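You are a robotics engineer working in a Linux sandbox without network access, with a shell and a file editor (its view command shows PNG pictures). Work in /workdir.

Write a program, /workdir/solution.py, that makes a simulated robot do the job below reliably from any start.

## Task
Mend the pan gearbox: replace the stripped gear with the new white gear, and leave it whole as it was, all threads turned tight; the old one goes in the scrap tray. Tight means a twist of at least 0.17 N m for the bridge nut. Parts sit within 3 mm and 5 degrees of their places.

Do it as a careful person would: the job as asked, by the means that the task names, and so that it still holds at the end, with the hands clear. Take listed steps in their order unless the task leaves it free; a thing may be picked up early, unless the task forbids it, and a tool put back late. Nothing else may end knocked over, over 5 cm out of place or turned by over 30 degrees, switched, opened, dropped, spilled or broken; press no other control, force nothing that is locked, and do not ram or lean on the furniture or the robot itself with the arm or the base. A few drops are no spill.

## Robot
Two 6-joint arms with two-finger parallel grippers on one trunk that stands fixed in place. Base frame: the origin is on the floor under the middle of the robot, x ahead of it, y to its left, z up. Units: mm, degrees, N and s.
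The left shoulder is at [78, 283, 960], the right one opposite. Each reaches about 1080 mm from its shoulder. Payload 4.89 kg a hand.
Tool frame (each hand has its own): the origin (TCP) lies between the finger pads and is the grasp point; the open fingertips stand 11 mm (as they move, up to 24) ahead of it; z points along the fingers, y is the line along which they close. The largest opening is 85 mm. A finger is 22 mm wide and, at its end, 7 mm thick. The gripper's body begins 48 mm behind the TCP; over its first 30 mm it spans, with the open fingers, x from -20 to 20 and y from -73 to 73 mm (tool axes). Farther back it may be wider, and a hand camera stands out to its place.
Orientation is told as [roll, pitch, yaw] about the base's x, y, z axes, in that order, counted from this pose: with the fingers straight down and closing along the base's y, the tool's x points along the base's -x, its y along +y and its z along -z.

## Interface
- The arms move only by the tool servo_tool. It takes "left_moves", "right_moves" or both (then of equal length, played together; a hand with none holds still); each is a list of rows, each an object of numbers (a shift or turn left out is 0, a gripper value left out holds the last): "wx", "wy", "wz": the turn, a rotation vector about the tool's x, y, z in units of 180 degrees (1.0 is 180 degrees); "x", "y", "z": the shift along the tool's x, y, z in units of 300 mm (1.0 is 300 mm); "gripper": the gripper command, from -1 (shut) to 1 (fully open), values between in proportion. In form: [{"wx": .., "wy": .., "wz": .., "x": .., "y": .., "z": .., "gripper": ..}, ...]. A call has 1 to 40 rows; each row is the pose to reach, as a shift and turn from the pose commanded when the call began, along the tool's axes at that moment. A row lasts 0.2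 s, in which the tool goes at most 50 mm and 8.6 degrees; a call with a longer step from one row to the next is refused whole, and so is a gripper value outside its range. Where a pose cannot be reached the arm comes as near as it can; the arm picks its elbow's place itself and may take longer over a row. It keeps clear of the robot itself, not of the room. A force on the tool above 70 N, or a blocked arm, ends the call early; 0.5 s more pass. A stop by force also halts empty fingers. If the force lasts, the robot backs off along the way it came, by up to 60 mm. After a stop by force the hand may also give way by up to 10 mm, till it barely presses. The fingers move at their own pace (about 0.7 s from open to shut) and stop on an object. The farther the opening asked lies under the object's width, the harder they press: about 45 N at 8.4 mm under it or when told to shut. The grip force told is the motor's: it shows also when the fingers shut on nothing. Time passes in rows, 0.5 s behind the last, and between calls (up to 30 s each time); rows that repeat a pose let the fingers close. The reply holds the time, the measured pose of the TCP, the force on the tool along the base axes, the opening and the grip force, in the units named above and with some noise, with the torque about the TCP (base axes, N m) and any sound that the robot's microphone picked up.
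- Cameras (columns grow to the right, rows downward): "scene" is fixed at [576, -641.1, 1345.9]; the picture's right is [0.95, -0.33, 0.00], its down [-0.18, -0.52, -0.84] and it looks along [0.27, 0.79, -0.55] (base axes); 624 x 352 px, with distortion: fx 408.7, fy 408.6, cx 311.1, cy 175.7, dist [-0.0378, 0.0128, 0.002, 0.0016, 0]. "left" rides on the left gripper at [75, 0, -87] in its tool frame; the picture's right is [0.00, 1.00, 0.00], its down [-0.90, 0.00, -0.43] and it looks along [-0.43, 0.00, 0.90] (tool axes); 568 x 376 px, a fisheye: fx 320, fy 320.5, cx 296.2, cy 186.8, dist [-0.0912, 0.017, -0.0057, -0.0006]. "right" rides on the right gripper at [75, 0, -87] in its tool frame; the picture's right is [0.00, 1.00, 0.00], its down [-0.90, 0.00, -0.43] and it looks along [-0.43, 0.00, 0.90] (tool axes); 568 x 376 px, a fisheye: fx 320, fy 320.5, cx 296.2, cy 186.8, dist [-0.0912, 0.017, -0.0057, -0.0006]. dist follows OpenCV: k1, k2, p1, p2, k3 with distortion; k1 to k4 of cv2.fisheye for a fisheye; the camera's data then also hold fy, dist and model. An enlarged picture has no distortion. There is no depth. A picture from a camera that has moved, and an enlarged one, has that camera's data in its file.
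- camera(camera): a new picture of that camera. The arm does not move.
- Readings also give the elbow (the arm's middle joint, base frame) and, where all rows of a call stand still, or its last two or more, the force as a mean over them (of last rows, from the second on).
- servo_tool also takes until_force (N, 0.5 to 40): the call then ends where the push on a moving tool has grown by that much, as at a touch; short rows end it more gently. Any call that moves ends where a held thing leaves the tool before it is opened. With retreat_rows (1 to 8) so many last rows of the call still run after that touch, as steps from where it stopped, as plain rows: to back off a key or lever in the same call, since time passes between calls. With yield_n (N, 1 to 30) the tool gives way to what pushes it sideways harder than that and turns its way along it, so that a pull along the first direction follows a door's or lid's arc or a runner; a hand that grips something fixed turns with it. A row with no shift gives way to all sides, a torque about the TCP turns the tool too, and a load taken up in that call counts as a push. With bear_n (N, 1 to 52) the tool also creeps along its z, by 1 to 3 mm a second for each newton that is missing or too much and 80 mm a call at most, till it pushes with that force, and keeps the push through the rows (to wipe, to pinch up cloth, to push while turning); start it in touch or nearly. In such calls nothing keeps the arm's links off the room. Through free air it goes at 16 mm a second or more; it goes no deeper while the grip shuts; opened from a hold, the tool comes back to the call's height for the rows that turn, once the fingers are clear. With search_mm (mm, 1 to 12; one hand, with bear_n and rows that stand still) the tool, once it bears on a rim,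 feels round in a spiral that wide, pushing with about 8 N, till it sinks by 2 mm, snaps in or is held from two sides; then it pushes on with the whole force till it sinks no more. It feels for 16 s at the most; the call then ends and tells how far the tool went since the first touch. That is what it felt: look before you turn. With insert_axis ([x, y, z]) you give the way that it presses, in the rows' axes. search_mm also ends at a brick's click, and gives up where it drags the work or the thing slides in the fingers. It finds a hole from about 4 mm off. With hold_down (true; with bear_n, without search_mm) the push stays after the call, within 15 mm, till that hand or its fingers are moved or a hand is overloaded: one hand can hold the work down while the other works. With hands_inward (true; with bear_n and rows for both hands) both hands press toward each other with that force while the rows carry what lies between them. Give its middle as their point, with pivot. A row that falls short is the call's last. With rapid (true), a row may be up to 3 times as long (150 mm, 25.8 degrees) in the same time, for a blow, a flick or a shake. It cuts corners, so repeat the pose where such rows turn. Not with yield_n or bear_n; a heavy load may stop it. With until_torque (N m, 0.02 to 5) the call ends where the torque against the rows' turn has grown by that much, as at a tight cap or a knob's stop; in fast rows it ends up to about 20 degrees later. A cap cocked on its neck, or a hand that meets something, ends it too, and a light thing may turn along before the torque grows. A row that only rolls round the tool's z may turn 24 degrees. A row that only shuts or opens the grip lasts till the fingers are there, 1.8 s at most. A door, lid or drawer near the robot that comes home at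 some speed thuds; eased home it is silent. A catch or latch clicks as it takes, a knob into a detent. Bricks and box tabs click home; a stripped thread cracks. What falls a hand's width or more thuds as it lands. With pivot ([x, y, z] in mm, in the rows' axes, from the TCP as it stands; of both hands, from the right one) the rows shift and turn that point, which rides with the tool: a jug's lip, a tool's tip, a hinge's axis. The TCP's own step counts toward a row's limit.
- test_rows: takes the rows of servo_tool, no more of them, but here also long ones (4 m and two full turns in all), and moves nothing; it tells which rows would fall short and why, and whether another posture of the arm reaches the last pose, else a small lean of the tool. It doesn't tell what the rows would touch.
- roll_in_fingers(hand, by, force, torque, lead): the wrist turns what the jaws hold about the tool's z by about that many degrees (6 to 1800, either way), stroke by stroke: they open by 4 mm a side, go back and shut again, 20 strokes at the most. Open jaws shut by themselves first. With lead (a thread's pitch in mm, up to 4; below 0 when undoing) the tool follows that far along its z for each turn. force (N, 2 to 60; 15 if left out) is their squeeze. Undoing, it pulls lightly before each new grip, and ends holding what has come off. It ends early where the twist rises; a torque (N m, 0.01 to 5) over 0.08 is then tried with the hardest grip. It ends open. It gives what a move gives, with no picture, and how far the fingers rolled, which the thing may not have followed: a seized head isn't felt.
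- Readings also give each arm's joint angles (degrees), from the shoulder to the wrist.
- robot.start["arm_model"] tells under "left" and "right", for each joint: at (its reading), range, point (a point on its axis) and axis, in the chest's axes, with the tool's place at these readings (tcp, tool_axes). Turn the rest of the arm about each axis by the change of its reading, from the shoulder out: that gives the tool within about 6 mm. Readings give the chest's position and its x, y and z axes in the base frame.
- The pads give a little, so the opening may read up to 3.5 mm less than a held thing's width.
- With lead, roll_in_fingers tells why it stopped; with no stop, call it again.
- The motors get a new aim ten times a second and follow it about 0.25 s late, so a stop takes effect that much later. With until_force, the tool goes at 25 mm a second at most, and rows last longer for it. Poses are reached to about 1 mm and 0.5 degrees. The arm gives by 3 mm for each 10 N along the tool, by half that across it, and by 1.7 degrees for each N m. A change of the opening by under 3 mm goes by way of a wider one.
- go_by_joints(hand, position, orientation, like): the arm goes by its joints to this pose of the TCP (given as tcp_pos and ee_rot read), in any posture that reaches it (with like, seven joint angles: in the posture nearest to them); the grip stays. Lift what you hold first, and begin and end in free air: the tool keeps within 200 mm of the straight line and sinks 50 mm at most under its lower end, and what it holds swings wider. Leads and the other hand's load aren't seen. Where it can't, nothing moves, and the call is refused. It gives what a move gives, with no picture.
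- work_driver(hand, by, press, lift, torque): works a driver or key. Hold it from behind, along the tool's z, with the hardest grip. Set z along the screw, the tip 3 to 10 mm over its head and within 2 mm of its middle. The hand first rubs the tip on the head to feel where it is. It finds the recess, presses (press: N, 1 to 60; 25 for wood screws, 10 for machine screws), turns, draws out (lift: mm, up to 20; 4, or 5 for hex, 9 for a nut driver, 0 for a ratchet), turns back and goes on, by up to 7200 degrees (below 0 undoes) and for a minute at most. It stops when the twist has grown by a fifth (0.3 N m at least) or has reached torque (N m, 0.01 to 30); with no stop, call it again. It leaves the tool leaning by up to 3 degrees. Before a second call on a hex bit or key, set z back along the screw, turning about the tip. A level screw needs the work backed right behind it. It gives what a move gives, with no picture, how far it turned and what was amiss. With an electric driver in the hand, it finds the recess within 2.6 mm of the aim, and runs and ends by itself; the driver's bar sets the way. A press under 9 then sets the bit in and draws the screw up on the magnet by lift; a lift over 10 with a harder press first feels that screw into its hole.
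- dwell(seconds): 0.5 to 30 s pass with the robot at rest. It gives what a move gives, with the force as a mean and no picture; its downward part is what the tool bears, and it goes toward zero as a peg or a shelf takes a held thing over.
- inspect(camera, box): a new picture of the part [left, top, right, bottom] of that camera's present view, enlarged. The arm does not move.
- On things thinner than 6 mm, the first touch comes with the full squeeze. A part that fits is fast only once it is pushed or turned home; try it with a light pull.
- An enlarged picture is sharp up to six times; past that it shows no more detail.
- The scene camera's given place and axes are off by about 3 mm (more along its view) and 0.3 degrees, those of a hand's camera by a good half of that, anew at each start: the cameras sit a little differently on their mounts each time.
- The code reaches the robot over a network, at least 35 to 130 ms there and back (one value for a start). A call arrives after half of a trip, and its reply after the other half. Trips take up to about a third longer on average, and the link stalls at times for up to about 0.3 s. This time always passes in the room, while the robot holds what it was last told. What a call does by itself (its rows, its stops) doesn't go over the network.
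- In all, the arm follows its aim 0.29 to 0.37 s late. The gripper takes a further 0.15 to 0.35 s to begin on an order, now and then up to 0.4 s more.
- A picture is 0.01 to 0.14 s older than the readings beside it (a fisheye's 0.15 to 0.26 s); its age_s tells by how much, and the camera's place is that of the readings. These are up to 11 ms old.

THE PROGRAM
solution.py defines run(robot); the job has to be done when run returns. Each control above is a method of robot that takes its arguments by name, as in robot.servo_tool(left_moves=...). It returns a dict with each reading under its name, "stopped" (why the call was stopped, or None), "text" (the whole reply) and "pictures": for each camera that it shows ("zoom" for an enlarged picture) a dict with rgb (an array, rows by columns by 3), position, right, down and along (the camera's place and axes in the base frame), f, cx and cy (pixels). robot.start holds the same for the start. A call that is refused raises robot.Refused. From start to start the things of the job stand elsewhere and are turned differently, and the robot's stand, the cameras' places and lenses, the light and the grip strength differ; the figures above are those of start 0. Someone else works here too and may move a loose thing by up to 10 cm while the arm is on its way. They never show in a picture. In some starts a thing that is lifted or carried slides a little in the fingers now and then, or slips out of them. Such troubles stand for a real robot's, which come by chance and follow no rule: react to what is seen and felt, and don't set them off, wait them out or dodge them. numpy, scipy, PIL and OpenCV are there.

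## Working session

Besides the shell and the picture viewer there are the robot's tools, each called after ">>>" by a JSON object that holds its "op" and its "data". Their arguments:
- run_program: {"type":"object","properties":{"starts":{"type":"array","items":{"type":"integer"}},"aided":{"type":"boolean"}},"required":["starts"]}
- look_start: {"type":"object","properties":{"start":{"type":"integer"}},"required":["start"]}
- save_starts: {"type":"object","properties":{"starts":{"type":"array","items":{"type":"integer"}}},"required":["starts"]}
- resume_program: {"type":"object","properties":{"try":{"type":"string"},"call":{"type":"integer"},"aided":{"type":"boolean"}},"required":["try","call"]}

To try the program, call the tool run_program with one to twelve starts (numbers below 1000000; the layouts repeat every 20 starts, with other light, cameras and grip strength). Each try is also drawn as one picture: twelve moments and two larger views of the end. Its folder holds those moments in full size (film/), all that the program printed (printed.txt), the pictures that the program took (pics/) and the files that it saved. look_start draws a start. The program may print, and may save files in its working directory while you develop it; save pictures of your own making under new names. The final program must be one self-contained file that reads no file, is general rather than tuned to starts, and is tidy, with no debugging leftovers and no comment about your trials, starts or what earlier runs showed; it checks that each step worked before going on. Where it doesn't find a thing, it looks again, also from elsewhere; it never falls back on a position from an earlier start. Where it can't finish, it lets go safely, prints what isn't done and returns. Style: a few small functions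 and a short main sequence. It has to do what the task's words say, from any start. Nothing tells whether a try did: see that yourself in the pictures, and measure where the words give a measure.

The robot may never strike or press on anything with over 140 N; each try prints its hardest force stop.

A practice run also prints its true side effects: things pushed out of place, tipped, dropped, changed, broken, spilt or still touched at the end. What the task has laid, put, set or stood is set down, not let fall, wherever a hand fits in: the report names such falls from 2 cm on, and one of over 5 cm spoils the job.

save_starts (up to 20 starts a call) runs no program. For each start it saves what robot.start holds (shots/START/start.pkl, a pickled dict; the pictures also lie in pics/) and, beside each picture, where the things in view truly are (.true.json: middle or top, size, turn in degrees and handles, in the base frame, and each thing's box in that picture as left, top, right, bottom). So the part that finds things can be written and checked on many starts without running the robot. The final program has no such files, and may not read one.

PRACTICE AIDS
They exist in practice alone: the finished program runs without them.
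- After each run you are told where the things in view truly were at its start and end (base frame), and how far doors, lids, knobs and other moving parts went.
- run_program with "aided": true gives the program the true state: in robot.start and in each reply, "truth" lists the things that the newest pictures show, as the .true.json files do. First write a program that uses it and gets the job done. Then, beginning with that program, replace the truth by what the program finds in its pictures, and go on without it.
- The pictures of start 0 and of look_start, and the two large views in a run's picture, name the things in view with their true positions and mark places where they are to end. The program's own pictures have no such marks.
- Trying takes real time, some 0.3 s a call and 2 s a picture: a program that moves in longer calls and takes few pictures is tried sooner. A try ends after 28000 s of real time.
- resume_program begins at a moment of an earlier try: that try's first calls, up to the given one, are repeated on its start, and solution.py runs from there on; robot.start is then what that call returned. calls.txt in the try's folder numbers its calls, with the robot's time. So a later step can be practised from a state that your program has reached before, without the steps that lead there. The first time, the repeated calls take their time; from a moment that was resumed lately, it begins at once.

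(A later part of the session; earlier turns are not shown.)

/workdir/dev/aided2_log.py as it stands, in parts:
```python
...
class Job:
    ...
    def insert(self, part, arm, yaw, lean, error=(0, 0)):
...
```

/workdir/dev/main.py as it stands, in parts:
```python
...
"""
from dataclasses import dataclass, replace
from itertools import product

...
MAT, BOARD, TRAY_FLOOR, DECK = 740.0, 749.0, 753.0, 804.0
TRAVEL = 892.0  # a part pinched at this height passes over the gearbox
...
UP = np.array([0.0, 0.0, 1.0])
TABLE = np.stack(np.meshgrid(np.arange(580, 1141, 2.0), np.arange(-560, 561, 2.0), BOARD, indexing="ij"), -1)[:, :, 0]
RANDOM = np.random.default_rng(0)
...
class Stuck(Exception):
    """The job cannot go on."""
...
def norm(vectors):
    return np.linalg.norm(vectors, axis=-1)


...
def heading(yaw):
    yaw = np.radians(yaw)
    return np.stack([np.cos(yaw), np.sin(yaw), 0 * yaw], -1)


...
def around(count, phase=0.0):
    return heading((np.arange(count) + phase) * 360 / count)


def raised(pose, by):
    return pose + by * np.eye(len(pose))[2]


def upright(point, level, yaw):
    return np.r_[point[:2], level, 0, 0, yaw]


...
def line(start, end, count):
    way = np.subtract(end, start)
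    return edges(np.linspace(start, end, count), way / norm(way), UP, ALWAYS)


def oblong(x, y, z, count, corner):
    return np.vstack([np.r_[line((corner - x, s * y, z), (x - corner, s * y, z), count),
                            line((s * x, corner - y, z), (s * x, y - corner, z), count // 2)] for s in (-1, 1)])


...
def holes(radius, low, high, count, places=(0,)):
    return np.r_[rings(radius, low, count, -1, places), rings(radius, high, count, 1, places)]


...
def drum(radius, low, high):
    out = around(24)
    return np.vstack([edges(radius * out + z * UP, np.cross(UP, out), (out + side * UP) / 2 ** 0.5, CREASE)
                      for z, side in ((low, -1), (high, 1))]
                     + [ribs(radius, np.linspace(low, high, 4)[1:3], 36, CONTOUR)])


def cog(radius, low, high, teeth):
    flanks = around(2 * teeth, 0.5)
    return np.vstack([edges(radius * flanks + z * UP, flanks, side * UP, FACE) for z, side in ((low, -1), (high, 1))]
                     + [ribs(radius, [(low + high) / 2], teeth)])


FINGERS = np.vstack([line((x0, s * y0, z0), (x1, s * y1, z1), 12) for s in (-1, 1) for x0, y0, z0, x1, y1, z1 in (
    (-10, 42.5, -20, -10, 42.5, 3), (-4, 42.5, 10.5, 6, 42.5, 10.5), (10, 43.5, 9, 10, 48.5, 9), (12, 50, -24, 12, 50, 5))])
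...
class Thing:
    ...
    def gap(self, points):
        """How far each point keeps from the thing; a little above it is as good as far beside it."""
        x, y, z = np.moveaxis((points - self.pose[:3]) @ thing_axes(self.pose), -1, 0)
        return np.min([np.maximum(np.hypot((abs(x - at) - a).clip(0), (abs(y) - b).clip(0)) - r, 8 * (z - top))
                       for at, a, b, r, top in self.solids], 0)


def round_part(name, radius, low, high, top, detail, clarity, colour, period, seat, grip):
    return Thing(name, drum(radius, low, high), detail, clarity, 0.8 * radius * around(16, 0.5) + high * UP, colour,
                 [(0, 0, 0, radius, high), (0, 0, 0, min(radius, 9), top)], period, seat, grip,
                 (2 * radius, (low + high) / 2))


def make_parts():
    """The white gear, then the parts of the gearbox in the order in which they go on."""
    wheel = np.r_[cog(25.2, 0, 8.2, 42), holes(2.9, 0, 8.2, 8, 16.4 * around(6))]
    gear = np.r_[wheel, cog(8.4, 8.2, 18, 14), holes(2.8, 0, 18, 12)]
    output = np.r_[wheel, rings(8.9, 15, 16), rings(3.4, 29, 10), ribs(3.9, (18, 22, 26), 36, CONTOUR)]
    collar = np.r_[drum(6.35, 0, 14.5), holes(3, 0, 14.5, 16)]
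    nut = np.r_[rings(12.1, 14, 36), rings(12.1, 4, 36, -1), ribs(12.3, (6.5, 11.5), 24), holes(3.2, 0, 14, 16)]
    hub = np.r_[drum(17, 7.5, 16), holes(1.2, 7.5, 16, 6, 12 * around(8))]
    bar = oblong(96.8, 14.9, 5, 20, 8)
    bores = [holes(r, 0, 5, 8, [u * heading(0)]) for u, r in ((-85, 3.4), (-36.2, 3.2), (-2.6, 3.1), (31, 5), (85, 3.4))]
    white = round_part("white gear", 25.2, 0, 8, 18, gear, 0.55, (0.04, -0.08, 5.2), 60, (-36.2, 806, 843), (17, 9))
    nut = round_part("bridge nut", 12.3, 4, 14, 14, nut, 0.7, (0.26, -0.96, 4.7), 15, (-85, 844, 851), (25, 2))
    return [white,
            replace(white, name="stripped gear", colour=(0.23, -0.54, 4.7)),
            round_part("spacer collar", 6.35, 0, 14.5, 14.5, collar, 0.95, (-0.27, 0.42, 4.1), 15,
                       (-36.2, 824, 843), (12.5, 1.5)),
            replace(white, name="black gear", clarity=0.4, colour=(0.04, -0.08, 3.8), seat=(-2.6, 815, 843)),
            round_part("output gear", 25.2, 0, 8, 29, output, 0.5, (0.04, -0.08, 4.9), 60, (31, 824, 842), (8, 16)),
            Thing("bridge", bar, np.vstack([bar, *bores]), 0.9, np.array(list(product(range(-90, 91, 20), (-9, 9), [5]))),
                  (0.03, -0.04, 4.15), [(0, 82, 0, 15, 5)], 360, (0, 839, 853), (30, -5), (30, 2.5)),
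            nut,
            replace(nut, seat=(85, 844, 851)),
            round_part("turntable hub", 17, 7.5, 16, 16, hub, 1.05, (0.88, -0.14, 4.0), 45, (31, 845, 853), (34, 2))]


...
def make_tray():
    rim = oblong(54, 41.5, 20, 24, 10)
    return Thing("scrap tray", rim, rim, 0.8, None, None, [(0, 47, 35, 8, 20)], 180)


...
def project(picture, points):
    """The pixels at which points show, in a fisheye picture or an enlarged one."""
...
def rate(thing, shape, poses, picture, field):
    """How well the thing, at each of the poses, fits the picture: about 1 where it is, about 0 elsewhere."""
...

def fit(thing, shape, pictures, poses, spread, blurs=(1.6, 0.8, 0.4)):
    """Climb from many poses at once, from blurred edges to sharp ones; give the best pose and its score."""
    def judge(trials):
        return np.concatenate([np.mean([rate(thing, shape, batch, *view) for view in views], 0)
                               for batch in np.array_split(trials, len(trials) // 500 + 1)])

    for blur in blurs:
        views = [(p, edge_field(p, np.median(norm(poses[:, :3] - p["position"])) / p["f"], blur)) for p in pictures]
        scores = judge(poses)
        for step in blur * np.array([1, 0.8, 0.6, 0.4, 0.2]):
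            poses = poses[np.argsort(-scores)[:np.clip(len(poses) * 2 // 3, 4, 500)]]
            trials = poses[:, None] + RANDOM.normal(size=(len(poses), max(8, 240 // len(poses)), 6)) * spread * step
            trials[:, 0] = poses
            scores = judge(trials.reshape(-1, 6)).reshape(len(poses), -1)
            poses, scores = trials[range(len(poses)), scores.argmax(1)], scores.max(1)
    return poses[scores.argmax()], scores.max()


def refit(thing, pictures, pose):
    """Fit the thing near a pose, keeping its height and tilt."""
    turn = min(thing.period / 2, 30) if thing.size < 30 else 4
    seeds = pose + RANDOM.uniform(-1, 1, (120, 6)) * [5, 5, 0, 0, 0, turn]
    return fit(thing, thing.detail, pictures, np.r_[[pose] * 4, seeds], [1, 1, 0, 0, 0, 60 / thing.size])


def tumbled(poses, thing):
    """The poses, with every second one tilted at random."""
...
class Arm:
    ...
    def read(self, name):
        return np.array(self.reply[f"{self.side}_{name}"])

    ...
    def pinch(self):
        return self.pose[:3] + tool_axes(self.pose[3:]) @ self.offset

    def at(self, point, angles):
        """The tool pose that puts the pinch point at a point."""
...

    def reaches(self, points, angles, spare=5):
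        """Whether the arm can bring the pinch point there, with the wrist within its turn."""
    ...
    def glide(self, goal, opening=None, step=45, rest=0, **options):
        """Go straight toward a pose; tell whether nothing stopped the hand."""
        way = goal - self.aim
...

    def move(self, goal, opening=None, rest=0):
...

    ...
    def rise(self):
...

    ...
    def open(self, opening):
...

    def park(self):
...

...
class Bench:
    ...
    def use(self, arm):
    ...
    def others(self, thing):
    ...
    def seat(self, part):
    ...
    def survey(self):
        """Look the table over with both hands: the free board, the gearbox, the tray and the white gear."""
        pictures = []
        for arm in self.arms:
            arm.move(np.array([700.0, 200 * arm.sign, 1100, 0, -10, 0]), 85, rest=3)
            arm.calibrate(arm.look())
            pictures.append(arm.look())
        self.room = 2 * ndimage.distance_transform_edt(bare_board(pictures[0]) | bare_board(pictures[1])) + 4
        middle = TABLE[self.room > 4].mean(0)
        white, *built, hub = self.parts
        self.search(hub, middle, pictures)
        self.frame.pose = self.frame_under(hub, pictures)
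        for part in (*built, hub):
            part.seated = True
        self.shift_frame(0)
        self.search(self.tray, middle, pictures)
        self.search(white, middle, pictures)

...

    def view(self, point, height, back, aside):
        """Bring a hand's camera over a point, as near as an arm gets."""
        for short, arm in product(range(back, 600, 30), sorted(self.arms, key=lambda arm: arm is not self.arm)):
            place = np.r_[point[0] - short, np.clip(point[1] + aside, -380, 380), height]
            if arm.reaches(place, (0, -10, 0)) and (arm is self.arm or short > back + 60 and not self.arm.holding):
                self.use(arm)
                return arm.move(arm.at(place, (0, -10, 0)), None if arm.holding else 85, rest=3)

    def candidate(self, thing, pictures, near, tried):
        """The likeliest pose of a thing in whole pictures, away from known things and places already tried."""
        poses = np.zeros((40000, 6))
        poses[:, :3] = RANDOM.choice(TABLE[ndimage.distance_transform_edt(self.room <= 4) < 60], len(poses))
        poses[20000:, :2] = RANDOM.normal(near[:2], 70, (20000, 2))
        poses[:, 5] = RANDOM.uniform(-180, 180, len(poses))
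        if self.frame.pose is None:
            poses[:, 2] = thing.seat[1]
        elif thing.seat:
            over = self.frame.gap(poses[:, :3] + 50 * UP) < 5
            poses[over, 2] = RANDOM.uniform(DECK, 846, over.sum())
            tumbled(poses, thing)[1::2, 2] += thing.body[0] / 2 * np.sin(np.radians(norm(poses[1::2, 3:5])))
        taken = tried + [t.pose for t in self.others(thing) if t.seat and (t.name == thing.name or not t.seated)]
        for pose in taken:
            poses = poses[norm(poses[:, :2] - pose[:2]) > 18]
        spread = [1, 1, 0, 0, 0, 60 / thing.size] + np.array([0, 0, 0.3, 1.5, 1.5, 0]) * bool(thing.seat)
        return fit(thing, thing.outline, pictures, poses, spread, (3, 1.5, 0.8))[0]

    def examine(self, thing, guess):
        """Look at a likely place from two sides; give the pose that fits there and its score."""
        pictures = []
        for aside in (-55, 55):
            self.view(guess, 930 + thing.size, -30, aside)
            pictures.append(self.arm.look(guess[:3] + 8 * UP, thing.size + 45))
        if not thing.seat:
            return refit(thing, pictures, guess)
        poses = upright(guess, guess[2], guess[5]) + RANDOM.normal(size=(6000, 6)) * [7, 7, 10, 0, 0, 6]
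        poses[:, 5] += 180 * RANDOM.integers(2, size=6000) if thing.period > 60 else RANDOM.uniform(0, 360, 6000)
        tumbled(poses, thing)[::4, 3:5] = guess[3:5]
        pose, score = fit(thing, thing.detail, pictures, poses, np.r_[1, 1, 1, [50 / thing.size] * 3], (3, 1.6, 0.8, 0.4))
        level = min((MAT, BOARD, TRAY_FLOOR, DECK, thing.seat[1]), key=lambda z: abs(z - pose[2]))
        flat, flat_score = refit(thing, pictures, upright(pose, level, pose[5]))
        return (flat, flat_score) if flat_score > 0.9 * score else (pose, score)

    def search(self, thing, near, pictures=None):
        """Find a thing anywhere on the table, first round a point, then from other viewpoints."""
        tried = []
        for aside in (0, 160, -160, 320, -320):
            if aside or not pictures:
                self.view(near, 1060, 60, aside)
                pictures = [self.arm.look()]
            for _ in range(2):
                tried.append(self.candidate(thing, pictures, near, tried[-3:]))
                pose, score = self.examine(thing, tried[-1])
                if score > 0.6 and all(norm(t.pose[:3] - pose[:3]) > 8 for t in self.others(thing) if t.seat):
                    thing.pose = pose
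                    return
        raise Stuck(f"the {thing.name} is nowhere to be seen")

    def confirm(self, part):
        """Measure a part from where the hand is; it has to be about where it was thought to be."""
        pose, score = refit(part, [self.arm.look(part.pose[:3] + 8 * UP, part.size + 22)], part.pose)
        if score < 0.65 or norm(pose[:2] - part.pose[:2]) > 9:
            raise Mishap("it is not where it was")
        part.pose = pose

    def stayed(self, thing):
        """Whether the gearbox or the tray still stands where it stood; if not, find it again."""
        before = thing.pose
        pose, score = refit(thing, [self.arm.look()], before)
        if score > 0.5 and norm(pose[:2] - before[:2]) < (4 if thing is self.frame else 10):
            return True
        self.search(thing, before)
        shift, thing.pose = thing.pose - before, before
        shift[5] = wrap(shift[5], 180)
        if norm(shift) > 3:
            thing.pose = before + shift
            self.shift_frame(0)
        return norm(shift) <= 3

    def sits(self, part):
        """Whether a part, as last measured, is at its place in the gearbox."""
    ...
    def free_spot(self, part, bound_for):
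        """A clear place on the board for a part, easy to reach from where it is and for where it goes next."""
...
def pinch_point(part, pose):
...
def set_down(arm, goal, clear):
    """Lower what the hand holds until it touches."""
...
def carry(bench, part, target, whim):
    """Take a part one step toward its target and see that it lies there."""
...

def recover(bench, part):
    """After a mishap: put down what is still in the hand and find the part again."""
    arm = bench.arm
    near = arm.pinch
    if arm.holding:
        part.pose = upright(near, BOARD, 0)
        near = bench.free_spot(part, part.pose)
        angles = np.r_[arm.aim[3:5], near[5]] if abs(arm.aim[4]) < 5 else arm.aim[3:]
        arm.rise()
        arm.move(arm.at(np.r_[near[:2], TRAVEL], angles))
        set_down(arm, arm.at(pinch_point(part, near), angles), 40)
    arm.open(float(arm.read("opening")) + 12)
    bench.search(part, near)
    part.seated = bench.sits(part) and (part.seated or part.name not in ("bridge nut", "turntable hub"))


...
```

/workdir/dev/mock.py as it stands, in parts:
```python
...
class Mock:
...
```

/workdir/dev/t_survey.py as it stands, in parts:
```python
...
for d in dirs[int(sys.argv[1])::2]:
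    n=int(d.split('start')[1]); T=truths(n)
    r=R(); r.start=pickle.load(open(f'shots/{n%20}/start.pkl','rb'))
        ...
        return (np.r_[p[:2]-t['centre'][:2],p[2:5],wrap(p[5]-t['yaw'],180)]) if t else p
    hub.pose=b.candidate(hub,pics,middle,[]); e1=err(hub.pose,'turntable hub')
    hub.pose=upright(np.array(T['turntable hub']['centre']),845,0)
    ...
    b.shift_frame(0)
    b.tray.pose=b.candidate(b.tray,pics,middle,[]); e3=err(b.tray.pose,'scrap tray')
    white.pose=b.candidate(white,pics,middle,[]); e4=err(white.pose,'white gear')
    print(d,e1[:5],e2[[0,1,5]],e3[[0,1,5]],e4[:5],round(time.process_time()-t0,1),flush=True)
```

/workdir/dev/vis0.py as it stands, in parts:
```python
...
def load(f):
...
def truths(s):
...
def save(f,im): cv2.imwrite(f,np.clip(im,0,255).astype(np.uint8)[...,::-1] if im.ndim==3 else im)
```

View /tmp/m.png

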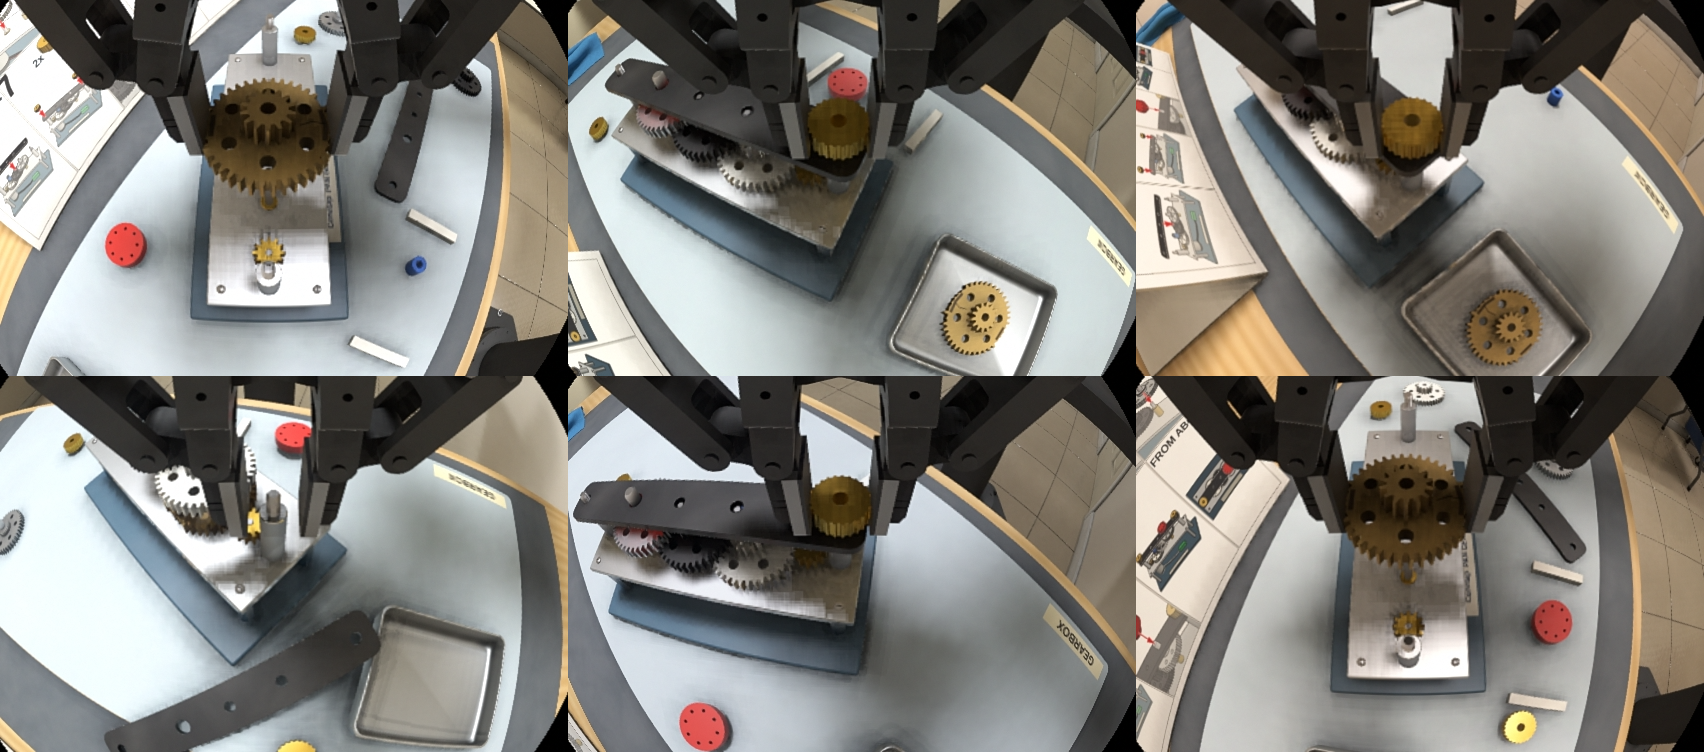

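```bash
cd /workdir; python - <<'E'
s=open('dev/main.py').read()
s=s.replace('''    rim = oblong(54, 41.5, 20, 24, 10)
    return Thing("scrap tray", rim, rim, 0.8''','''    shape = np.r_[oblong(54, 41.5, 20, 24, 8), oblong(48.5, 36, 4, 12, 8)]
    return Thing("scrap tray", shape, shape, 0.8''')
s=s.replace('''    return Thing(name, drum(radius, low, high), detail,''','''    outline = np.r_[drum(radius, low, high), WINDOWS] if "gear" in name else drum(radius, low, high)
    return Thing(name, outline, detail,''')
s=s.replace('''FINGERS = np''','''WINDOWS = holes(2.9, 0, 8.2, 8, 16.4 * around(6))  # the six holes in a gear
FINGERS = np''')
s=s.replace("np.r_[cog(25.2, 0, 8.2, 42), holes(2.9, 0, 8.2, 8, 16.4 * around(6))]","np.r_[cog(25.2, 0, 8.2, 42), WINDOWS]")
a=s.index('    def candidate('); b=s.index('    def examine(')
s=s[:a]+'''    def candidate(self, thing, pictures, near, tried, fallen):
        """The likeliest pose of a thing in whole pictures, away from known things and places already tried."""
        poses = np.zeros((30000, 6))
        poses[:, :3] = RANDOM.uniform(*np.percentile(TABLE[self.room > 4], (0.1, 99.9), 0), (30000, 3))
        if near is not None:
            poses[12000:, :2] = RANDOM.normal(near[:2], 60, (18000, 2))
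        poses[:, 5] = RANDOM.uniform(-180, 180, len(poses))
        if self.frame.pose is None:
            poses[:, 2] = thing.seat[1]
        elif thing.seat:
            over = self.frame.gap(poses[:, :3] + 50 * UP) < 5
            poses[over, 2] = RANDOM.uniform(DECK, 846, over.sum())
            if fallen:
                tumbled(poses, thing)[1::2, 2] += thing.body[0] / 2 * np.sin(np.radians(norm(poses[1::2, 3:5])))
        taken = tried + [t.pose for t in self.others(thing) if t.seat and (t.name == thing.name or not t.seated)]
        for pose in taken:
            poses = poses[norm(poses[:, :2] - pose[:2]) > 18]
        spread = [1, 1, 0, 0, 0, 60 / thing.size] + np.array([0, 0, 0.3, 1.5, 1.5, 0]) * bool(thing.seat)
        return fit(thing, thing.outline, pictures, poses, spread, (2.5, 1.3, 0.7))

'''+s[b:]
open('dev/main.py','w').write(s)
s=open('dev/t_survey.py').read()
s=s.replace("T=truths(n)","T=truths(n); T.setdefault('scrap tray',dict(centre={0:(865,303),12:(882,252),4:(1018,138)}.get(n%20),yaw=88))")
s=s.replace("hub.pose=b.candidate(hub,pics,middle,[])","hub.pose,s1=b.candidate(hub,pics,None,[],False); s2=b.candidate(hub,pics,None,[hub.pose],False)[1]")
s=s.replace("b.tray.pose=b.candidate(b.tray,pics,middle,[])","b.tray.pose,s3=b.candidate(b.tray,pics,None,[],False); s4=b.candidate(b.tray,pics,None,[b.tray.pose+[x,y,0,0,0,0] for x in(-15,0,15) for y in (-15,0,15)],False)[1]")
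s=s.replace("white.pose=b.candidate(white,pics,middle,[])","white.pose,s5=b.candidate(white,pics,None,[],False); s6=b.candidate(white,pics,None,[white.pose],False)[1]")
s=s.replace("round(time","[round(float(x),2) for x in (s1,s2,s3,s4,s5,s6)],round(time").replace("e1[:5]","e1[:2]").replace("e4[:5]","e4[:2]")
open('dev/t_survey.py','w').write(s)
E
export OMP_NUM_THREADS=1; (python dev/t_survey.py 0 > /tmp/a0 2>&1 & python dev/t_survey.py 1 > /tmp/a1 2>&1; wait); cat /tmp/a0 /tmp/a1
```

```text
runs/006_start0 [-3.2  0.4] [-5.7  0.2 -0.4] [-4.3  2.1 -1.5] [-3.   1.8] [0.88, 0.77, 1.12, 0.79, 1.32, 0.98] 13.5
runs/006_start12 [ 0.5 -3.4] [-3.6 -3.9 -0. ] [-1.9 -2.  -0.5] [ 0.3 -2.7] [0.98, 0.93, 1.02, 0.8, 1.03, 0.93] 11.5
runs/006_start14 [0.9 1.5] [ 2.4 -4.6 -0.7] [-1.3 -3.7 -1.6] [ 2.9 -4.3] [0.62, 0.57, 0.89, 0.74, 0.97, 0.68] 11.8
runs/006_start4 [-2.2 -0.7] [-4.8  1.   0.1] [-9.5 -0.8 -0.6] [-1.3 -0.4] [0.86, 0.76, 1.13, 0.82, 1.01, 0.98] 9.9
runs/008_start0 [-2.6 -0.2] [-5.6  0.1 -0.4] [-4.   1.6 -1.5] [-3.   1.2] [0.88, 0.78, 1.11, 0.79, 1.29, 1.01] 11.9
runs/008_start12 [ 0.1 -3.4] [-3.5 -4.  -0. ] [-3.2 -2.  -1.7] [-0.7 -2.1] [0.98, 0.98, 0.99, 0.8, 0.98, 0.79] 12.7
runs/008_start26 [-2.3 -1.9] [-2.2 -1.3  0.3] [-4.7 -2.2  0.2] [-2.2 -1.3] [0.77, 0.71, 1.28, 0.85, 1.05, 0.77] 11.8
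runs/008_start34 [0.7 0.3] [ 0.2 -1.2 -0.6] [-1.1 -0.9 -0.5] [0.8 0.5] [0.86, 0.78, 1.01, 0.8, 1.32, 0.51] 10.3
runs/006_start11 [ 0.  -0.6] [-2.5 -2.6 -0.3] [ 0.5 -1.  -0.4] [-198.7  -62.7] [0.75, 0.52, 1.07, 0.7, 1.07, 0.86] 10.9
runs/006_start13 [-0.8  0.9] [-1.8 -1.2  0.9] [-7.8 -3.   0.2] [-2.6 -0.9] [0.79, 0.59, 1.11, 0.78, 0.99, 0.81] 12.9
runs/006_start2 [ 2.8 -2.2] [1.1 0.6 0.5] [ 2.7 -0.3  0.9] [ 3.1 -2.8] [0.78, 0.68, 1.09, 0.79, 0.92, 0.92] 11.3
runs/006_start6 [-0.8 -2.6] [-3.3 -4.   0. ] [-6.5 -1.  -0.5] [-3.4 -5.6] [0.86, 0.71, 1.16, 0.8, 1.15, 0.84] 10.9
runs/008_start11 [-0.4  0. ] [-2.3 -2.6 -0.4] [-3.6 -1.3  0.1] [-198.9  -61.8] [0.64, 0.47, 1.05, 0.7, 1.08, 0.69] 11.8
runs/008_start14 [ 1.  -0.6] [ 2.5 -4.4 -0.4] [-0.9 -3.2 -2.3] [ 1.2 -3.3] [0.61, 0.53, 0.92, 0.78, 1.01, 0.48] 14.5
runs/008_start31 [-2.7  0.3] [-5.   1.4 -0.1] [-5.5  2.4 -0.1] [-1.8  0.6] [0.87, 0.85, 1.2, 0.76, 1.03, 0.98] 12.5
runs/008_start6 [-2.  -2.9] [-2.7 -4.5  0.1] [-6.3 -1.6 -0.9] [-3.9 -5.7] [0.87, 0.83, 1.15, 0.79, 1.17, 0.79] 11.0
```

```bash
cd /workdir; python - <<'E'
s=open('dev/main.py').read()
def rep(a,b):
    global s
    assert s.count(a)==1,(s.count(a),a)
    s=s.replace(a,b)
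def between(a,b,new):
    global s
    i=s.index(a); j=s.index(b,i) if b else len(s)
    s=s[:i]+new+s[j:]
between('def fit(','    for blur in blurs','''def fit(thing, shape, pictures, poses, spread, blurs=(1.6, 0.8, 0.4), shun=()):
    """Climb from many poses at once, from blurred edges to sharp ones; give the best pose and its score."""
    def judge(trials):
        allowed = np.all([norm(trials[:, :2] - place[:2]) > 15 for place in shun], 0)
        return allowed * np.concatenate([np.mean([rate(thing, shape, batch, *view) for view in views], 0)
                                         for batch in np.array_split(trials, len(trials) // 500 + 1)])

''')
rep('''        middle = TABLE[self.room > 4].mean(0)
''','')
rep("self.search(hub, middle, pictures)","self.search(hub, pictures=pictures)")
rep("self.search(self.tray, middle, pictures)","self.search(self.tray, pictures=pictures)")
rep("self.search(white, middle, pictures)","self.search(white, pictures=pictures)")
between('    def view(','    def examine(','''    def view(self, point, height, back, aside):
        """Bring a hand's camera over a point, as near as an arm gets."""
        for short, arm in product(range(back, 900, 30), sorted(self.arms, key=lambda arm: arm is not self.arm)):
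            place = np.r_[point[0] - short, np.clip(point[1] + aside, -380, 380), height]
            if arm.reaches(place, (0, -10, 0)) and (arm is self.arm or short > back + 60 and not self.arm.holding):
                self.use(arm)
                return arm.move(arm.at(place, (0, -10, 0)), None if arm.holding else 85, rest=3)

    def candidate(self, thing, pictures, near, tried, fallen):
        """The likeliest pose of a thing in whole pictures, away from known things and places already tried."""
        poses = np.zeros((30000, 6))
        poses[:, :3] = RANDOM.uniform(*np.percentile(TABLE[self.room > 4], (0.1, 99.9), 0), (30000, 3))
        if near is not None:
            poses[12000:, :2] = RANDOM.normal(near[:2], 60, (18000, 2))
        poses[:, 5] = RANDOM.uniform(-180, 180, len(poses))
        if self.frame.pose is None:
            poses[:, 2] = thing.seat[1]
        elif thing.seat and fallen:
            over = self.frame.gap(poses[:, :3] + 50 * UP) < 5
            poses[over, 2] = RANDOM.uniform(DECK, 846, over.sum())
            tumbled(poses, thing)[1::2, 2] += thing.body[0] / 2 * np.sin(np.radians(norm(poses[1::2, 3:5])))
        elif thing.seat:
            poses = poses[self.frame.gap(poses[:, :3]) > 0]
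        known = [t.pose for t in self.others(thing) if t.seat and (t.name == thing.name or not t.seated)]
        spread = [1, 1, 0, 0, 0, 60 / thing.size] + np.array([0, 0, 0.3, 1.5, 1.5, 0]) * bool(thing.seat)
        return fit(thing, thing.outline, pictures, poses, spread, (2.5, 1.3, 0.7), tried + known)[0]

''')
between('    def search(','    def confirm(','''    def guesses(self, thing, near, pictures):
        """Places where a thing may be, the likeliest first, as seen from one viewpoint after another."""
        tried = []
        for aside in (0, 160, -160, 320, -320):
            if aside or not pictures:
                self.view(TABLE[self.room > 4].mean(0) if near is None else near, 1060, 60, aside)
                pictures = [self.arm.look()]
            for fallen in (False, True):
                tried.append(self.candidate(thing, pictures, near, tried[-3:], fallen))
                yield tried[-1]

    def search(self, thing, near=None, pictures=None, first=()):
        """Find a thing anywhere on the table: at the poses given, round a point, then farther off."""
        for guess in chain(first, self.guesses(thing, near, pictures)):
            pose, score = self.examine(thing, guess)
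            if score > 0.6 and all(norm(t.pose[:3] - pose[:3]) > 8 for t in self.others(thing) if t.seat):
                thing.pose = pose
                return
        raise Stuck(f"the {thing.name} is nowhere to be seen")

''')
rep("import product","import chain, product")
between('''        pose, score = refit(thing, [self.arm.look()], before)''','''        shift, thing.pose''','''        if fit(thing, thing.detail, [self.arm.look()], before[None], [0.4, 0.4, 0, 0, 0, 0.3], (1, 0.6))[1] > 0.6:
            return True
        self.search(thing, before, first=[before])
''')
between('def recover(',None,'''def put_away(bench, part):
    """Set the part down on the board if the hand still holds it."""
    arm = bench.arm
    if arm.holding:
        part.pose = upright(arm.pinch, BOARD, 0)
        part.pose = bench.free_spot(part, part.pose)
        angles = np.r_[arm.aim[3:5], part.pose[5]] if abs(arm.aim[4]) < 5 else arm.aim[3:]
        arm.rise()
        arm.move(arm.at(np.r_[part.pose[:2], TRAVEL], angles))
        set_down(arm, arm.at(pinch_point(part, part.pose), angles), 40)
        arm.open(part.body[0] + 12)


def recover(bench, part):
    """After a mishap: empty the hand and find the part again."""
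    put_away(bench, part)
    near = bench.arm.pinch
    bench.search(part, near, first=[part.pose] * bool(norm(part.pose[:2] - near[:2]) < 30))
    part.seated = bench.sits(part) and (part.seated or part.name not in ("bridge nut", "turntable hub"))


def arrived(bench, part, target):
    if target is bench.tray:
        return target.gap(part.pose[:3]) < 0 and part.pose[2] < TRAY_FLOOR + 3
    return part.seated if target else part.pose[2] < DECK - 15


def bring(bench, part, target):
    """Bring a part to its seat in the gearbox, into the tray or, with no target, off the gearbox onto the table."""
    mishaps, lost = [], False
    for _ in range(12):
        try:
            if lost:
                recover(bench, part)
            else:
                carry(bench, part, target, 6 * len(mishaps))
        except Mishap as mishap:
            mishaps.append(str(mishap))
            lost = True
        else:
            if arrived(bench, part, target):
                return
            lost = False
    raise Stuck(f"the {part.name} does not get there: {'; '.join(mishaps)}")


def withdraw(bench, part):
    """Let go of the part, if it is still held, and take the hands clear."""
    with suppress(Mishap, bench.arm.robot.Refused):
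        put_away(bench, part)
    with suppress(Mishap, bench.arm.robot.Refused):
        bench.arm.park()


def run(robot):
    bench = Bench(robot)
    white, stripped, *rest = bench.parts
    steps = ([(f"take off the {part.name}", part, None) for part in reversed(rest)]
             + [("scrap the stripped gear", stripped, bench.tray)]
             + [(f"fit the {part.name}", part, bench.frame) for part in (white, *rest)])
    part = None
    try:
        bench.survey()
        while steps:
            _, part, target = steps[0]
            bring(bench, part, target)
            del steps[0]
    except (Stuck, Mishap, robot.Refused) as reason:
        print(f"Stopped: {reason}. Not done: {', '.join(step[0] for step in steps)}.")
    withdraw(bench, part)
''')
rep("from dataclasses","from contextlib import suppress\nfrom dataclasses")
open('dev/main.py','w').write(s)
E
cat > dev/ed.py <<'E'
s=open('/workdir/dev/main.py').read()
def rep(a,b):
    global s
    assert s.count(a)==1,(s.count(a),a)
    s=s.replace(a,b)
def between(a,b,new):
    global s
    assert s.count(a)==1,(s.count(a),a)
    i=s.index(a); j=s.index(b,i) if b else len(s)
    s=s[:i]+new+s[j:]
def done(): open('/workdir/dev/main.py','w').write(s)
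E
cat > dev/mock2.py <<'E'
import sys,glob,time,pickle,inspect as I; sys.path.insert(0,'/workdir/dev')
import numpy as np, cv2
from vis0 import load,save,truths,plan as planview
from mock import Mock
import main as M
np.set_printoptions(suppress=True,precision=0,linewidth=200)
TR={0:(865,303),12:(882,252),4:(1018,138)}
class Mk(Mock):
    def camera(s,camera):
        f=sorted(glob.glob(f'runs/006_start{s.n}/pics/*_{camera}.png')) or sorted(glob.glob(f'runs/01[01]_start{s.n}/pics/*_{camera}.png'))
        return dict(pictures={camera:load(f[1]) if f else s.start['pictures'][camera]})
    def inspect(s,camera,box):
        assert 0<=box[0]<box[2]<=568 and 0<=box[1]<box[3]<=376,box
        return dict(pictures=dict(zoom={}))
    def servo_tool(s,**k):
        r=Mock.servo_tool(s,**k); r['stopped']=None; r['text']='heard: snap' if 'bear_n' in k else ''; return r
ims=[]
def go(n):
    m=Mk(n); T=truths(n); T.setdefault('scrap tray',dict(centre=TR.get(n,(870,300)),yaw=88))
    def search(b,thing,near=None,pictures=None,first=()):
        t=T[thing.name]; thing.pose=M.upright(np.array(t['centre'],float),845 if 'hub' in thing.name else 749,t['yaw'])
        if 'white' in thing.name and n==13: thing.pose[2:5]=746,0,12
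        for a in(-55,55): b.view(thing.pose,930+thing.size,-30,a); out.append(f'v{b.arm.side[0]}{thing.pose[0]-b.arm.pinch[0]:.0f}')
    M.Bench.search=search
    M.Bench.frame_under=lambda b,h,p: M.upright(np.array(T['gearbox frame']['centre']),749,T['gearbox frame']['yaw'])
    M.Bench.confirm=lambda b,p: b.arm.look(p.pose[:3],30)
    M.Bench.stayed=lambda b,t: True
    M.Arm.calibrate=lambda a,p: None
    M.Arm.look=lambda a,p=None,h=0: look(a,p,h) if p is not None else m.camera(a.side)['pictures'][a.side]
    def feel(a,goal,step=2.5,force=4):
        c=[f.function for f in I.stack(0)[1:3]]
        hit=c[0]=='set_down' or c==['on_thread','screw_on']
        a.glide(M.raised(goal,14*(c[0]=='set_down')),step=step); return hit
    M.Arm.feel=feel; M.is_tight=lambda a: True
    out=[]; spots=[]
    def route(b,part,target,whim):
        t=time.process_time(); r=route0(b,part,target,whim); tt.append(time.process_time()-t)
        out.append(f'{part.name.split()[-1][:3] if "gear" not in part.name else part.name[:3]}:{r[1].side[0]}'+(f'{r[2][1]:.0f}/{r[3][1]:.0f}' if r[2][1] or r[3][1] else ''))
        if r[0][2]<760: spots.append((part,r[0]))
        return r
    tt=[]; M.route=route
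    M.run(m)
    print(n,m.calls,round(m.r['time']),round(max(tt),1),' '.join(out),flush=True)
    im=np.ascontiguousarray(np.hstack([cv2.remap(p['rgb'],M.project(p,M.TABLE),None,1)[:,sl] for p,sl in((m.camera('right')['pictures']['right'],slice(0,280)),(m.camera('left')['pictures']['left'],slice(280,None)))]))
    for p,q in spots:
        e=[tuple(((q[:3]+k*p.solids[0][1]*M.heading(q[5])-M.TABLE[0,0])[1::-1]/2).astype(int).tolist()) for k in(-1,1)]
        cv2.line(im,*e,{'tur':(255,0,0),'str':(200,150,0),'spa':(0,0,255),'whi':(0,255,0)}.get(p.name[:3],(255,0,255)),int(p.body[0]/2))
    save(f'/tmp/plan{n:02d}.png',im[::-1,::-1])
look=M.Arm.look; route0=M.route
for n in map(int,sys.argv[1:]): go(n)
E
export OMP_NUM_THREADS=1; (python dev/mock2.py $(seq 0 9) > /tmp/a0 2>&1 & python dev/mock2.py $(seq 10 19) > /tmp/a1 2>&1; wait); cat /tmp/a0 /tmp/a1
```

```text
Stopped: the turntable hub does not get there: the fingers closed on something else; the fingers closed on something else; the fingers closed on something else; the fingers closed on something else; the fingers closed on something else; the fingers closed on something else. Not done: take off the turntable hub, take off the bridge nut, take off the bridge nut, take off the bridge, take off the output gear, take off the black gear, take off the spacer collar, scrap the stripped gear, fit the white gear, fit the spacer collar, fit the black gear, fit the output gear, fit the bridge, fit the bridge nut, fit the bridge nut, fit the turntable hub.
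0 65 119 0.6 vl-0 vl-30 vl-30 vl-30 vr60 vr-30 hub:r vr-30 vr0 hub:r vr-30 vr0 hub:r vr-30 vr0 hub:r vr-30 vr0 hub:r vr-30 vr0 hub:r vr-30 vr0
Stopped: the turntable hub does not get there: the fingers closed on something else; the fingers closed on something else; the fingers closed on something else; the fingers closed on something else; the fingers closed on something else; the fingers closed on something else. Not done: take off the turntable hub, take off the bridge nut, take off the bridge nut, take off the bridge, take off the output gear, take off the black gear, take off the spacer collar, scrap the stripped gear, fit the white gear, fit the spacer collar, fit the black gear, fit the output gear, fit the bridge, fit the bridge nut, fit the bridge nut, fit the turntable hub.
1 66 119 0.7 vl-30 vl-30 vl-30 vl-30 vr60 vr30 hub:l vl-30 vl-30 hub:l vl-30 vl-30 hub:l vl-30 vl-30 hub:l vl-30 vl-30 hub:l vl-30 vl-30 hub:l vl-30 vl-30
Stopped: the turntable hub does not get there: the fingers closed on something else; the fingers closed on something else; the fingers closed on something else; the fingers closed on something else; the fingers closed on something else; the fingers closed on something else. Not done: take off the turntable hub, take off the bridge nut, take off the bridge nut, take off the bridge, take off the output gear, take off the black gear, take off the spacer collar, scrap the stripped gear, fit the white gear, fit the spacer collar, fit the black gear, fit the output gear, fit the bridge, fit the bridge nut, fit the bridge nut, fit the turntable hub.
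2 66 115 0.6 vr60 vr-30 vr0 vl60 vr60 vr-30 hub:r vr-30 vr-30 hub:r vr-30 vr-30 hub:r vr-30 vr-30 hub:r vr-30 vr-30 hub:r vr-30 vr-30 hub:r vr-30 vr-30
Stopped: the turntable hub does not get there: the fingers closed on something else; the fingers closed on something else; the fingers closed on something else; the fingers closed on something else; the fingers closed on something else; the fingers closed on something else. Not done: take off the turntable hub, take off the bridge nut, take off the bridge nut, take off the bridge, take off the output gear, take off the black gear, take off the spacer collar, scrap the stripped gear, fit the white gear, fit the spacer collar, fit the black gear, fit the output gear, fit the bridge, fit the bridge nut, fit the bridge nut, fit the turntable hub.
3 65 121 0.5 vl-30 vl-30 vl-30 vl-30 vr60 vr-30 hub:r vr-30 vr-30 hub:r vr-30 vr-30 hub:r vr-30 vr-30 hub:r vr-30 vr-30 hub:r vr-30 vr-30 hub:r vr-30 vr-30
Stopped: the turntable hub does not get there: the fingers closed on something else; the fingers closed on something else; the fingers closed on something else; the fingers closed on something else; the fingers closed on something else; the fingers closed on something else. Not done: take off the turntable hub, take off the bridge nut, take off the bridge nut, take off the bridge, take off the output gear, take off the black gear, take off the spacer collar, scrap the stripped gear, fit the white gear, fit the spacer collar, fit the black gear, fit the output gear, fit the bridge, fit the bridge nut, fit the bridge nut, fit the turntable hub.
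4 66 131 0.5 vr60 vr-30 vl120 vl90 vl30 vl-30 hub:r vr-30 vr-30 hub:r vr-30 vr-30 hub:r vr-30 vr-30 hub:r vr-30 vr-30 hub:r vr-30 vr-30 hub:r vr-30 vr-30
Stopped: the turntable hub does not get there: the fingers closed on something else; the fingers closed on something else; the fingers closed on something else; the fingers closed on something else; the fingers closed on something else; the fingers closed on something else. Not done: take off the turntable hub, take off the bridge nut, take off the bridge nut, take off the bridge, take off the output gear, take off the black gear, take off the spacer collar, scrap the stripped gear, fit the white gear, fit the spacer collar, fit the black gear, fit the output gear, fit the bridge, fit the bridge nut, fit the bridge nut, fit the turntable hub.
5 66 121 0.5 vl-30 vl-30 vl-30 vl-30 vr60 vr30 hub:l vl-30 vl-30 hub:l vl-30 vl-30 hub:l vl-30 vl-30 hub:l vl-30 vl-30 hub:l vl-30 vl-30 hub:l vl-30 vl-30
Stopped: the turntable hub does not get there: the fingers closed on something else; the fingers closed on something else; the fingers closed on something else; the fingers closed on something else; the fingers closed on something else; the fingers closed on something else. Not done: take off the turntable hub, take off the bridge nut, take off the bridge nut, take off the bridge, take off the output gear, take off the black gear, take off the spacer collar, scrap the stripped gear, fit the white gear, fit the spacer collar, fit the black gear, fit the output gear, fit the bridge, fit the bridge nut, fit the bridge nut, fit the turntable hub.
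6 66 116 0.5 vl-30 vl-30 vl-30 vl-30 vr60 vr-30 hub:l vl-30 vl-30 hub:l vl-30 vl-30 hub:l vl-30 vl-30 hub:l vl-30 vl-30 hub:l vl-30 vl-30 hub:l vl-30 vl-30
Stopped: the turntable hub does not get there: the fingers closed on something else; the fingers closed on something else; the fingers closed on something else; the fingers closed on something else; the fingers closed on something else; the fingers closed on something else. Not done: take off the turntable hub, take off the bridge nut, take off the bridge nut, take off the bridge, take off the output gear, take off the black gear, take off the spacer collar, scrap the stripped gear, fit the white gear, fit the spacer collar, fit the black gear, fit the output gear, fit the bridge, fit the bridge nut, fit the bridge nut, fit the turntable hub.
7 65 119 0.5 vl60 vl-0 vl-30 vl-30 vr60 vr-30 hub:r vr-30 vr-30 hub:r vr-30 vr-30 hub:r vr-30 vr-30 hub:r vr-30 vr-30 hub:r vr-30 vr-30 hub:r vr-30 vr-30
Stopped: the turntable hub does not get there: the fingers closed on something else; the fingers closed on something else; the fingers closed on something else; the fingers closed on something else; the fingers closed on something else; the fingers closed on something else. Not done: take off the turntable hub, take off the bridge nut, take off the bridge nut, take off the bridge, take off the output gear, take off the black gear, take off the spacer collar, scrap the stripped gear, fit the white gear, fit the spacer collar, fit the black gear, fit the output gear, fit the bridge, fit the bridge nut, fit the bridge nut, fit the turntable hub.
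8 66 120 0.5 vr60 vr-30 vr30 vl60 vr60 vr-0 hub:r vr-30 vr-30 hub:r vr-30 vr-30 hub:r vr-30 vr-30 hub:r vr-30 vr-30 hub:r vr-30 vr-30 hub:r vr-30 vr-30
Stopped: the turntable hub does not get there: the fingers closed on something else; the fingers closed on something else; the fingers closed on something else; the fingers closed on something else; the fingers closed on something else; the fingers closed on something else. Not done: take off the turntable hub, take off the bridge nut, take off the bridge nut, take off the bridge, take off the output gear, take off the black gear, take off the spacer collar, scrap the stripped gear, fit the white gear, fit the spacer collar, fit the black gear, fit the output gear, fit the bridge, fit the bridge nut, fit the bridge nut, fit the turntable hub.
9 65 116 0.6 vl30 vl-30 vl-30 vl-30 vr60 vr-0 hub:r-15/-15 vr-30 vr-0 hub:r-15/-15 vr-30 vr-0 hub:r-15/-15 vr-30 vr-0 hub:r-15/-15 vr-30 vr-0 hub:r15/15 vr-30 vr-0 hub:r-15/-15 vr-30 vr-0
Stopped: the turntable hub does not get there: the fingers closed on something else; the fingers closed on something else; the fingers closed on something else; the fingers closed on something else; the fingers closed on something else; the fingers closed on something else. Not done: take off the turntable hub, take off the bridge nut, take off the bridge nut, take off the bridge, take off the output gear, take off the black gear, take off the spacer collar, scrap the stripped gear, fit the white gear, fit the spacer collar, fit the black gear, fit the output gear, fit the bridge, fit the bridge nut, fit the bridge nut, fit the turntable hub.
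10 65 117 0.6 vl-30 vl-30 vl-30 vl-30 vr60 vr-30 hub:r vr-30 vr0 hub:r vr-30 vr0 hub:r vr-30 vr0 hub:r vr-30 vr0 hub:r vr-30 vr0 hub:r vr-30 vr0
Stopped: the turntable hub does not get there: the fingers closed on something else; the fingers closed on something else; the fingers closed on something else; the fingers closed on something else; the fingers closed on something else; the fingers closed on something else. Not done: take off the turntable hub, take off the bridge nut, take off the bridge nut, take off the bridge, take off the output gear, take off the black gear, take off the spacer collar, scrap the stripped gear, fit the white gear, fit the spacer collar, fit the black gear, fit the output gear, fit the bridge, fit the bridge nut, fit the bridge nut, fit the turntable hub.
11 66 123 0.7 vr60 vr-30 vr-0 vl60 vr60 vr-30 hub:r vr-30 vr-30 hub:r vr-30 vr-30 hub:r vr-30 vr-30 hub:r vr-30 vr-30 hub:r vr-30 vr-30 hub:r vr-30 vr-30
Stopped: the turntable hub does not get there: the fingers closed on something else; the fingers closed on something else; the fingers closed on something else; the fingers closed on something else; the fingers closed on something else; the fingers closed on something else. Not done: take off the turntable hub, take off the bridge nut, take off the bridge nut, take off the bridge, take off the output gear, take off the black gear, take off the spacer collar, scrap the stripped gear, fit the white gear, fit the spacer collar, fit the black gear, fit the output gear, fit the bridge, fit the bridge nut, fit the bridge nut, fit the turntable hub.
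12 65 114 0.7 vl30 vl-30 vl-30 vl-30 vr60 vr-30 hub:r-15/-15 vr-0 vr60 hub:r-15/-15 vr-0 vr60 hub:r-15/-15 vr-0 vr60 hub:r-15/-15 vr0 vr60 hub:r-15/-15 vr0 vr60 hub:r-15/-15 vr0 vr60
Stopped: the turntable hub does not get there: the fingers closed on something else; the fingers closed on something else; the fingers closed on something else; the fingers closed on something else; the fingers closed on something else; the fingers closed on something else. Not done: take off the turntable hub, take off the bridge nut, take off the bridge nut, take off the bridge, take off the output gear, take off the black gear, take off the spacer collar, scrap the stripped gear, fit the white gear, fit the spacer collar, fit the black gear, fit the output gear, fit the bridge, fit the bridge nut, fit the bridge nut, fit the turntable hub.
13 65 120 0.3 vl0 vl-30 vl-30 vl-30 vr60 vr60 hub:r vr-30 vr-30 hub:r vr-30 vr-30 hub:r vr-30 vr-30 hub:r vr-30 vr-30 hub:r vr-30 vr-30 hub:r vr-30 vr-30
Stopped: the turntable hub does not get there: the fingers closed on something else; the fingers closed on something else; the fingers closed on something else; the fingers closed on something else; the fingers closed on something else; the fingers closed on something else. Not done: take off the turntable hub, take off the bridge nut, take off the bridge nut, take off the bridge, take off the output gear, take off the black gear, take off the spacer collar, scrap the stripped gear, fit the white gear, fit the spacer collar, fit the black gear, fit the output gear, fit the bridge, fit the bridge nut, fit the bridge nut, fit the turntable hub.
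14 65 125 0.4 vl-30 vl-30 vl-30 vl-30 vr60 vr30 hub:r vr-30 vr-0 hub:r vr-30 vr-0 hub:r vr-30 vr-0 hub:r vr-30 vr0 hub:r vr-30 vr0 hub:r vr-30 vr0
Stopped: the turntable hub does not get there: the fingers closed on something else; the fingers closed on something else; the fingers closed on something else; the fingers closed on something else; the fingers closed on something else; the fingers closed on something else. Not done: take off the turntable hub, take off the bridge nut, take off the bridge nut, take off the bridge, take off the output gear, take off the black gear, take off the spacer collar, scrap the stripped gear, fit the white gear, fit the spacer collar, fit the black gear, fit the output gear, fit the bridge, fit the bridge nut, fit the bridge nut, fit the turntable hub.
15 65 119 0.5 vl60 vl-0 vl-30 vl-30 vr60 vr-30 hub:r vr-30 vr-30 hub:r vr-30 vr-30 hub:r vr-30 vr-30 hub:r vr-30 vr-30 hub:r vr-30 vr-30 hub:r vr-30 vr-30
Stopped: the turntable hub does not get there: the fingers closed on something else; the fingers closed on something else; the fingers closed on something else; the fingers closed on something else; the fingers closed on something else; the fingers closed on something else. Not done: take off the turntable hub, take off the bridge nut, take off the bridge nut, take off the bridge, take off the output gear, take off the black gear, take off the spacer collar, scrap the stripped gear, fit the white gear, fit the spacer collar, fit the black gear, fit the output gear, fit the bridge, fit the bridge nut, fit the bridge nut, fit the turntable hub.
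16 65 118 0.4 vl-30 vl-30 vl-30 vl-30 vr60 vr-30 hub:r vr-30 vr0 hub:r vr-30 vr0 hub:r vr-30 vr0 hub:r vr-30 vr0 hub:r vr-30 vr0 hub:r vr-30 vr0
Stopped: the turntable hub does not get there: the fingers closed on something else; the fingers closed on something else; the fingers closed on something else; the fingers closed on something else; the fingers closed on something else; the fingers closed on something else. Not done: take off the turntable hub, take off the bridge nut, take off the bridge nut, take off the bridge, take off the output gear, take off the black gear, take off the spacer collar, scrap the stripped gear, fit the white gear, fit the spacer collar, fit the black gear, fit the output gear, fit the bridge, fit the bridge nut, fit the bridge nut, fit the turntable hub.
17 65 121 0.5 vl-30 vl-30 vl-30 vl-30 vr60 vr-0 hub:r vr-30 vr-30 hub:r vr-30 vr-30 hub:r vr-30 vr-30 hub:r vr-30 vr-30 hub:r vr-30 vr-30 hub:r vr-30 vr-30
Stopped: the turntable hub does not get there: the fingers closed on something else; the fingers closed on something else; the fingers closed on something else; the fingers closed on something else; the fingers closed on something else; the fingers closed on something else. Not done: take off the turntable hub, take off the bridge nut, take off the bridge nut, take off the bridge, take off the output gear, take off the black gear, take off the spacer collar, scrap the stripped gear, fit the white gear, fit the spacer collar, fit the black gear, fit the output gear, fit the bridge, fit the bridge nut, fit the bridge nut, fit the turntable hub.
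18 66 120 0.5 vr60 vr-30 vr0 vl60 vr60 vr-30 hub:r vr-30 vr-30 hub:r vr-30 vr-30 hub:r vr-30 vr-30 hub:r vr-30 vr-30 hub:r vr-30 vr-30 hub:r vr-30 vr-30
Stopped: the turntable hub does not get there: the fingers closed on something else; the fingers closed on something else; the fingers closed on something else; the fingers closed on something else; the fingers closed on something else; the fingers closed on something else. Not done: take off the turntable hub, take off the bridge nut, take off the bridge nut, take off the bridge, take off the output gear, take off the black gear, take off the spacer collar, scrap the stripped gear, fit the white gear, fit the spacer collar, fit the black gear, fit the output gear, fit the bridge, fit the bridge nut, fit the bridge nut, fit the turntable hub.
19 66 118 0.5 vl-30 vl-30 vl-30 vl-30 vr60 vr30 hub:l vl-30 vl-30 hub:l vl-30 vl-30 hub:l vl-30 vl-30 hub:l vl-30 vl-30 hub:l vl-30 vl-30 hub:l vl-30 vl-30
```

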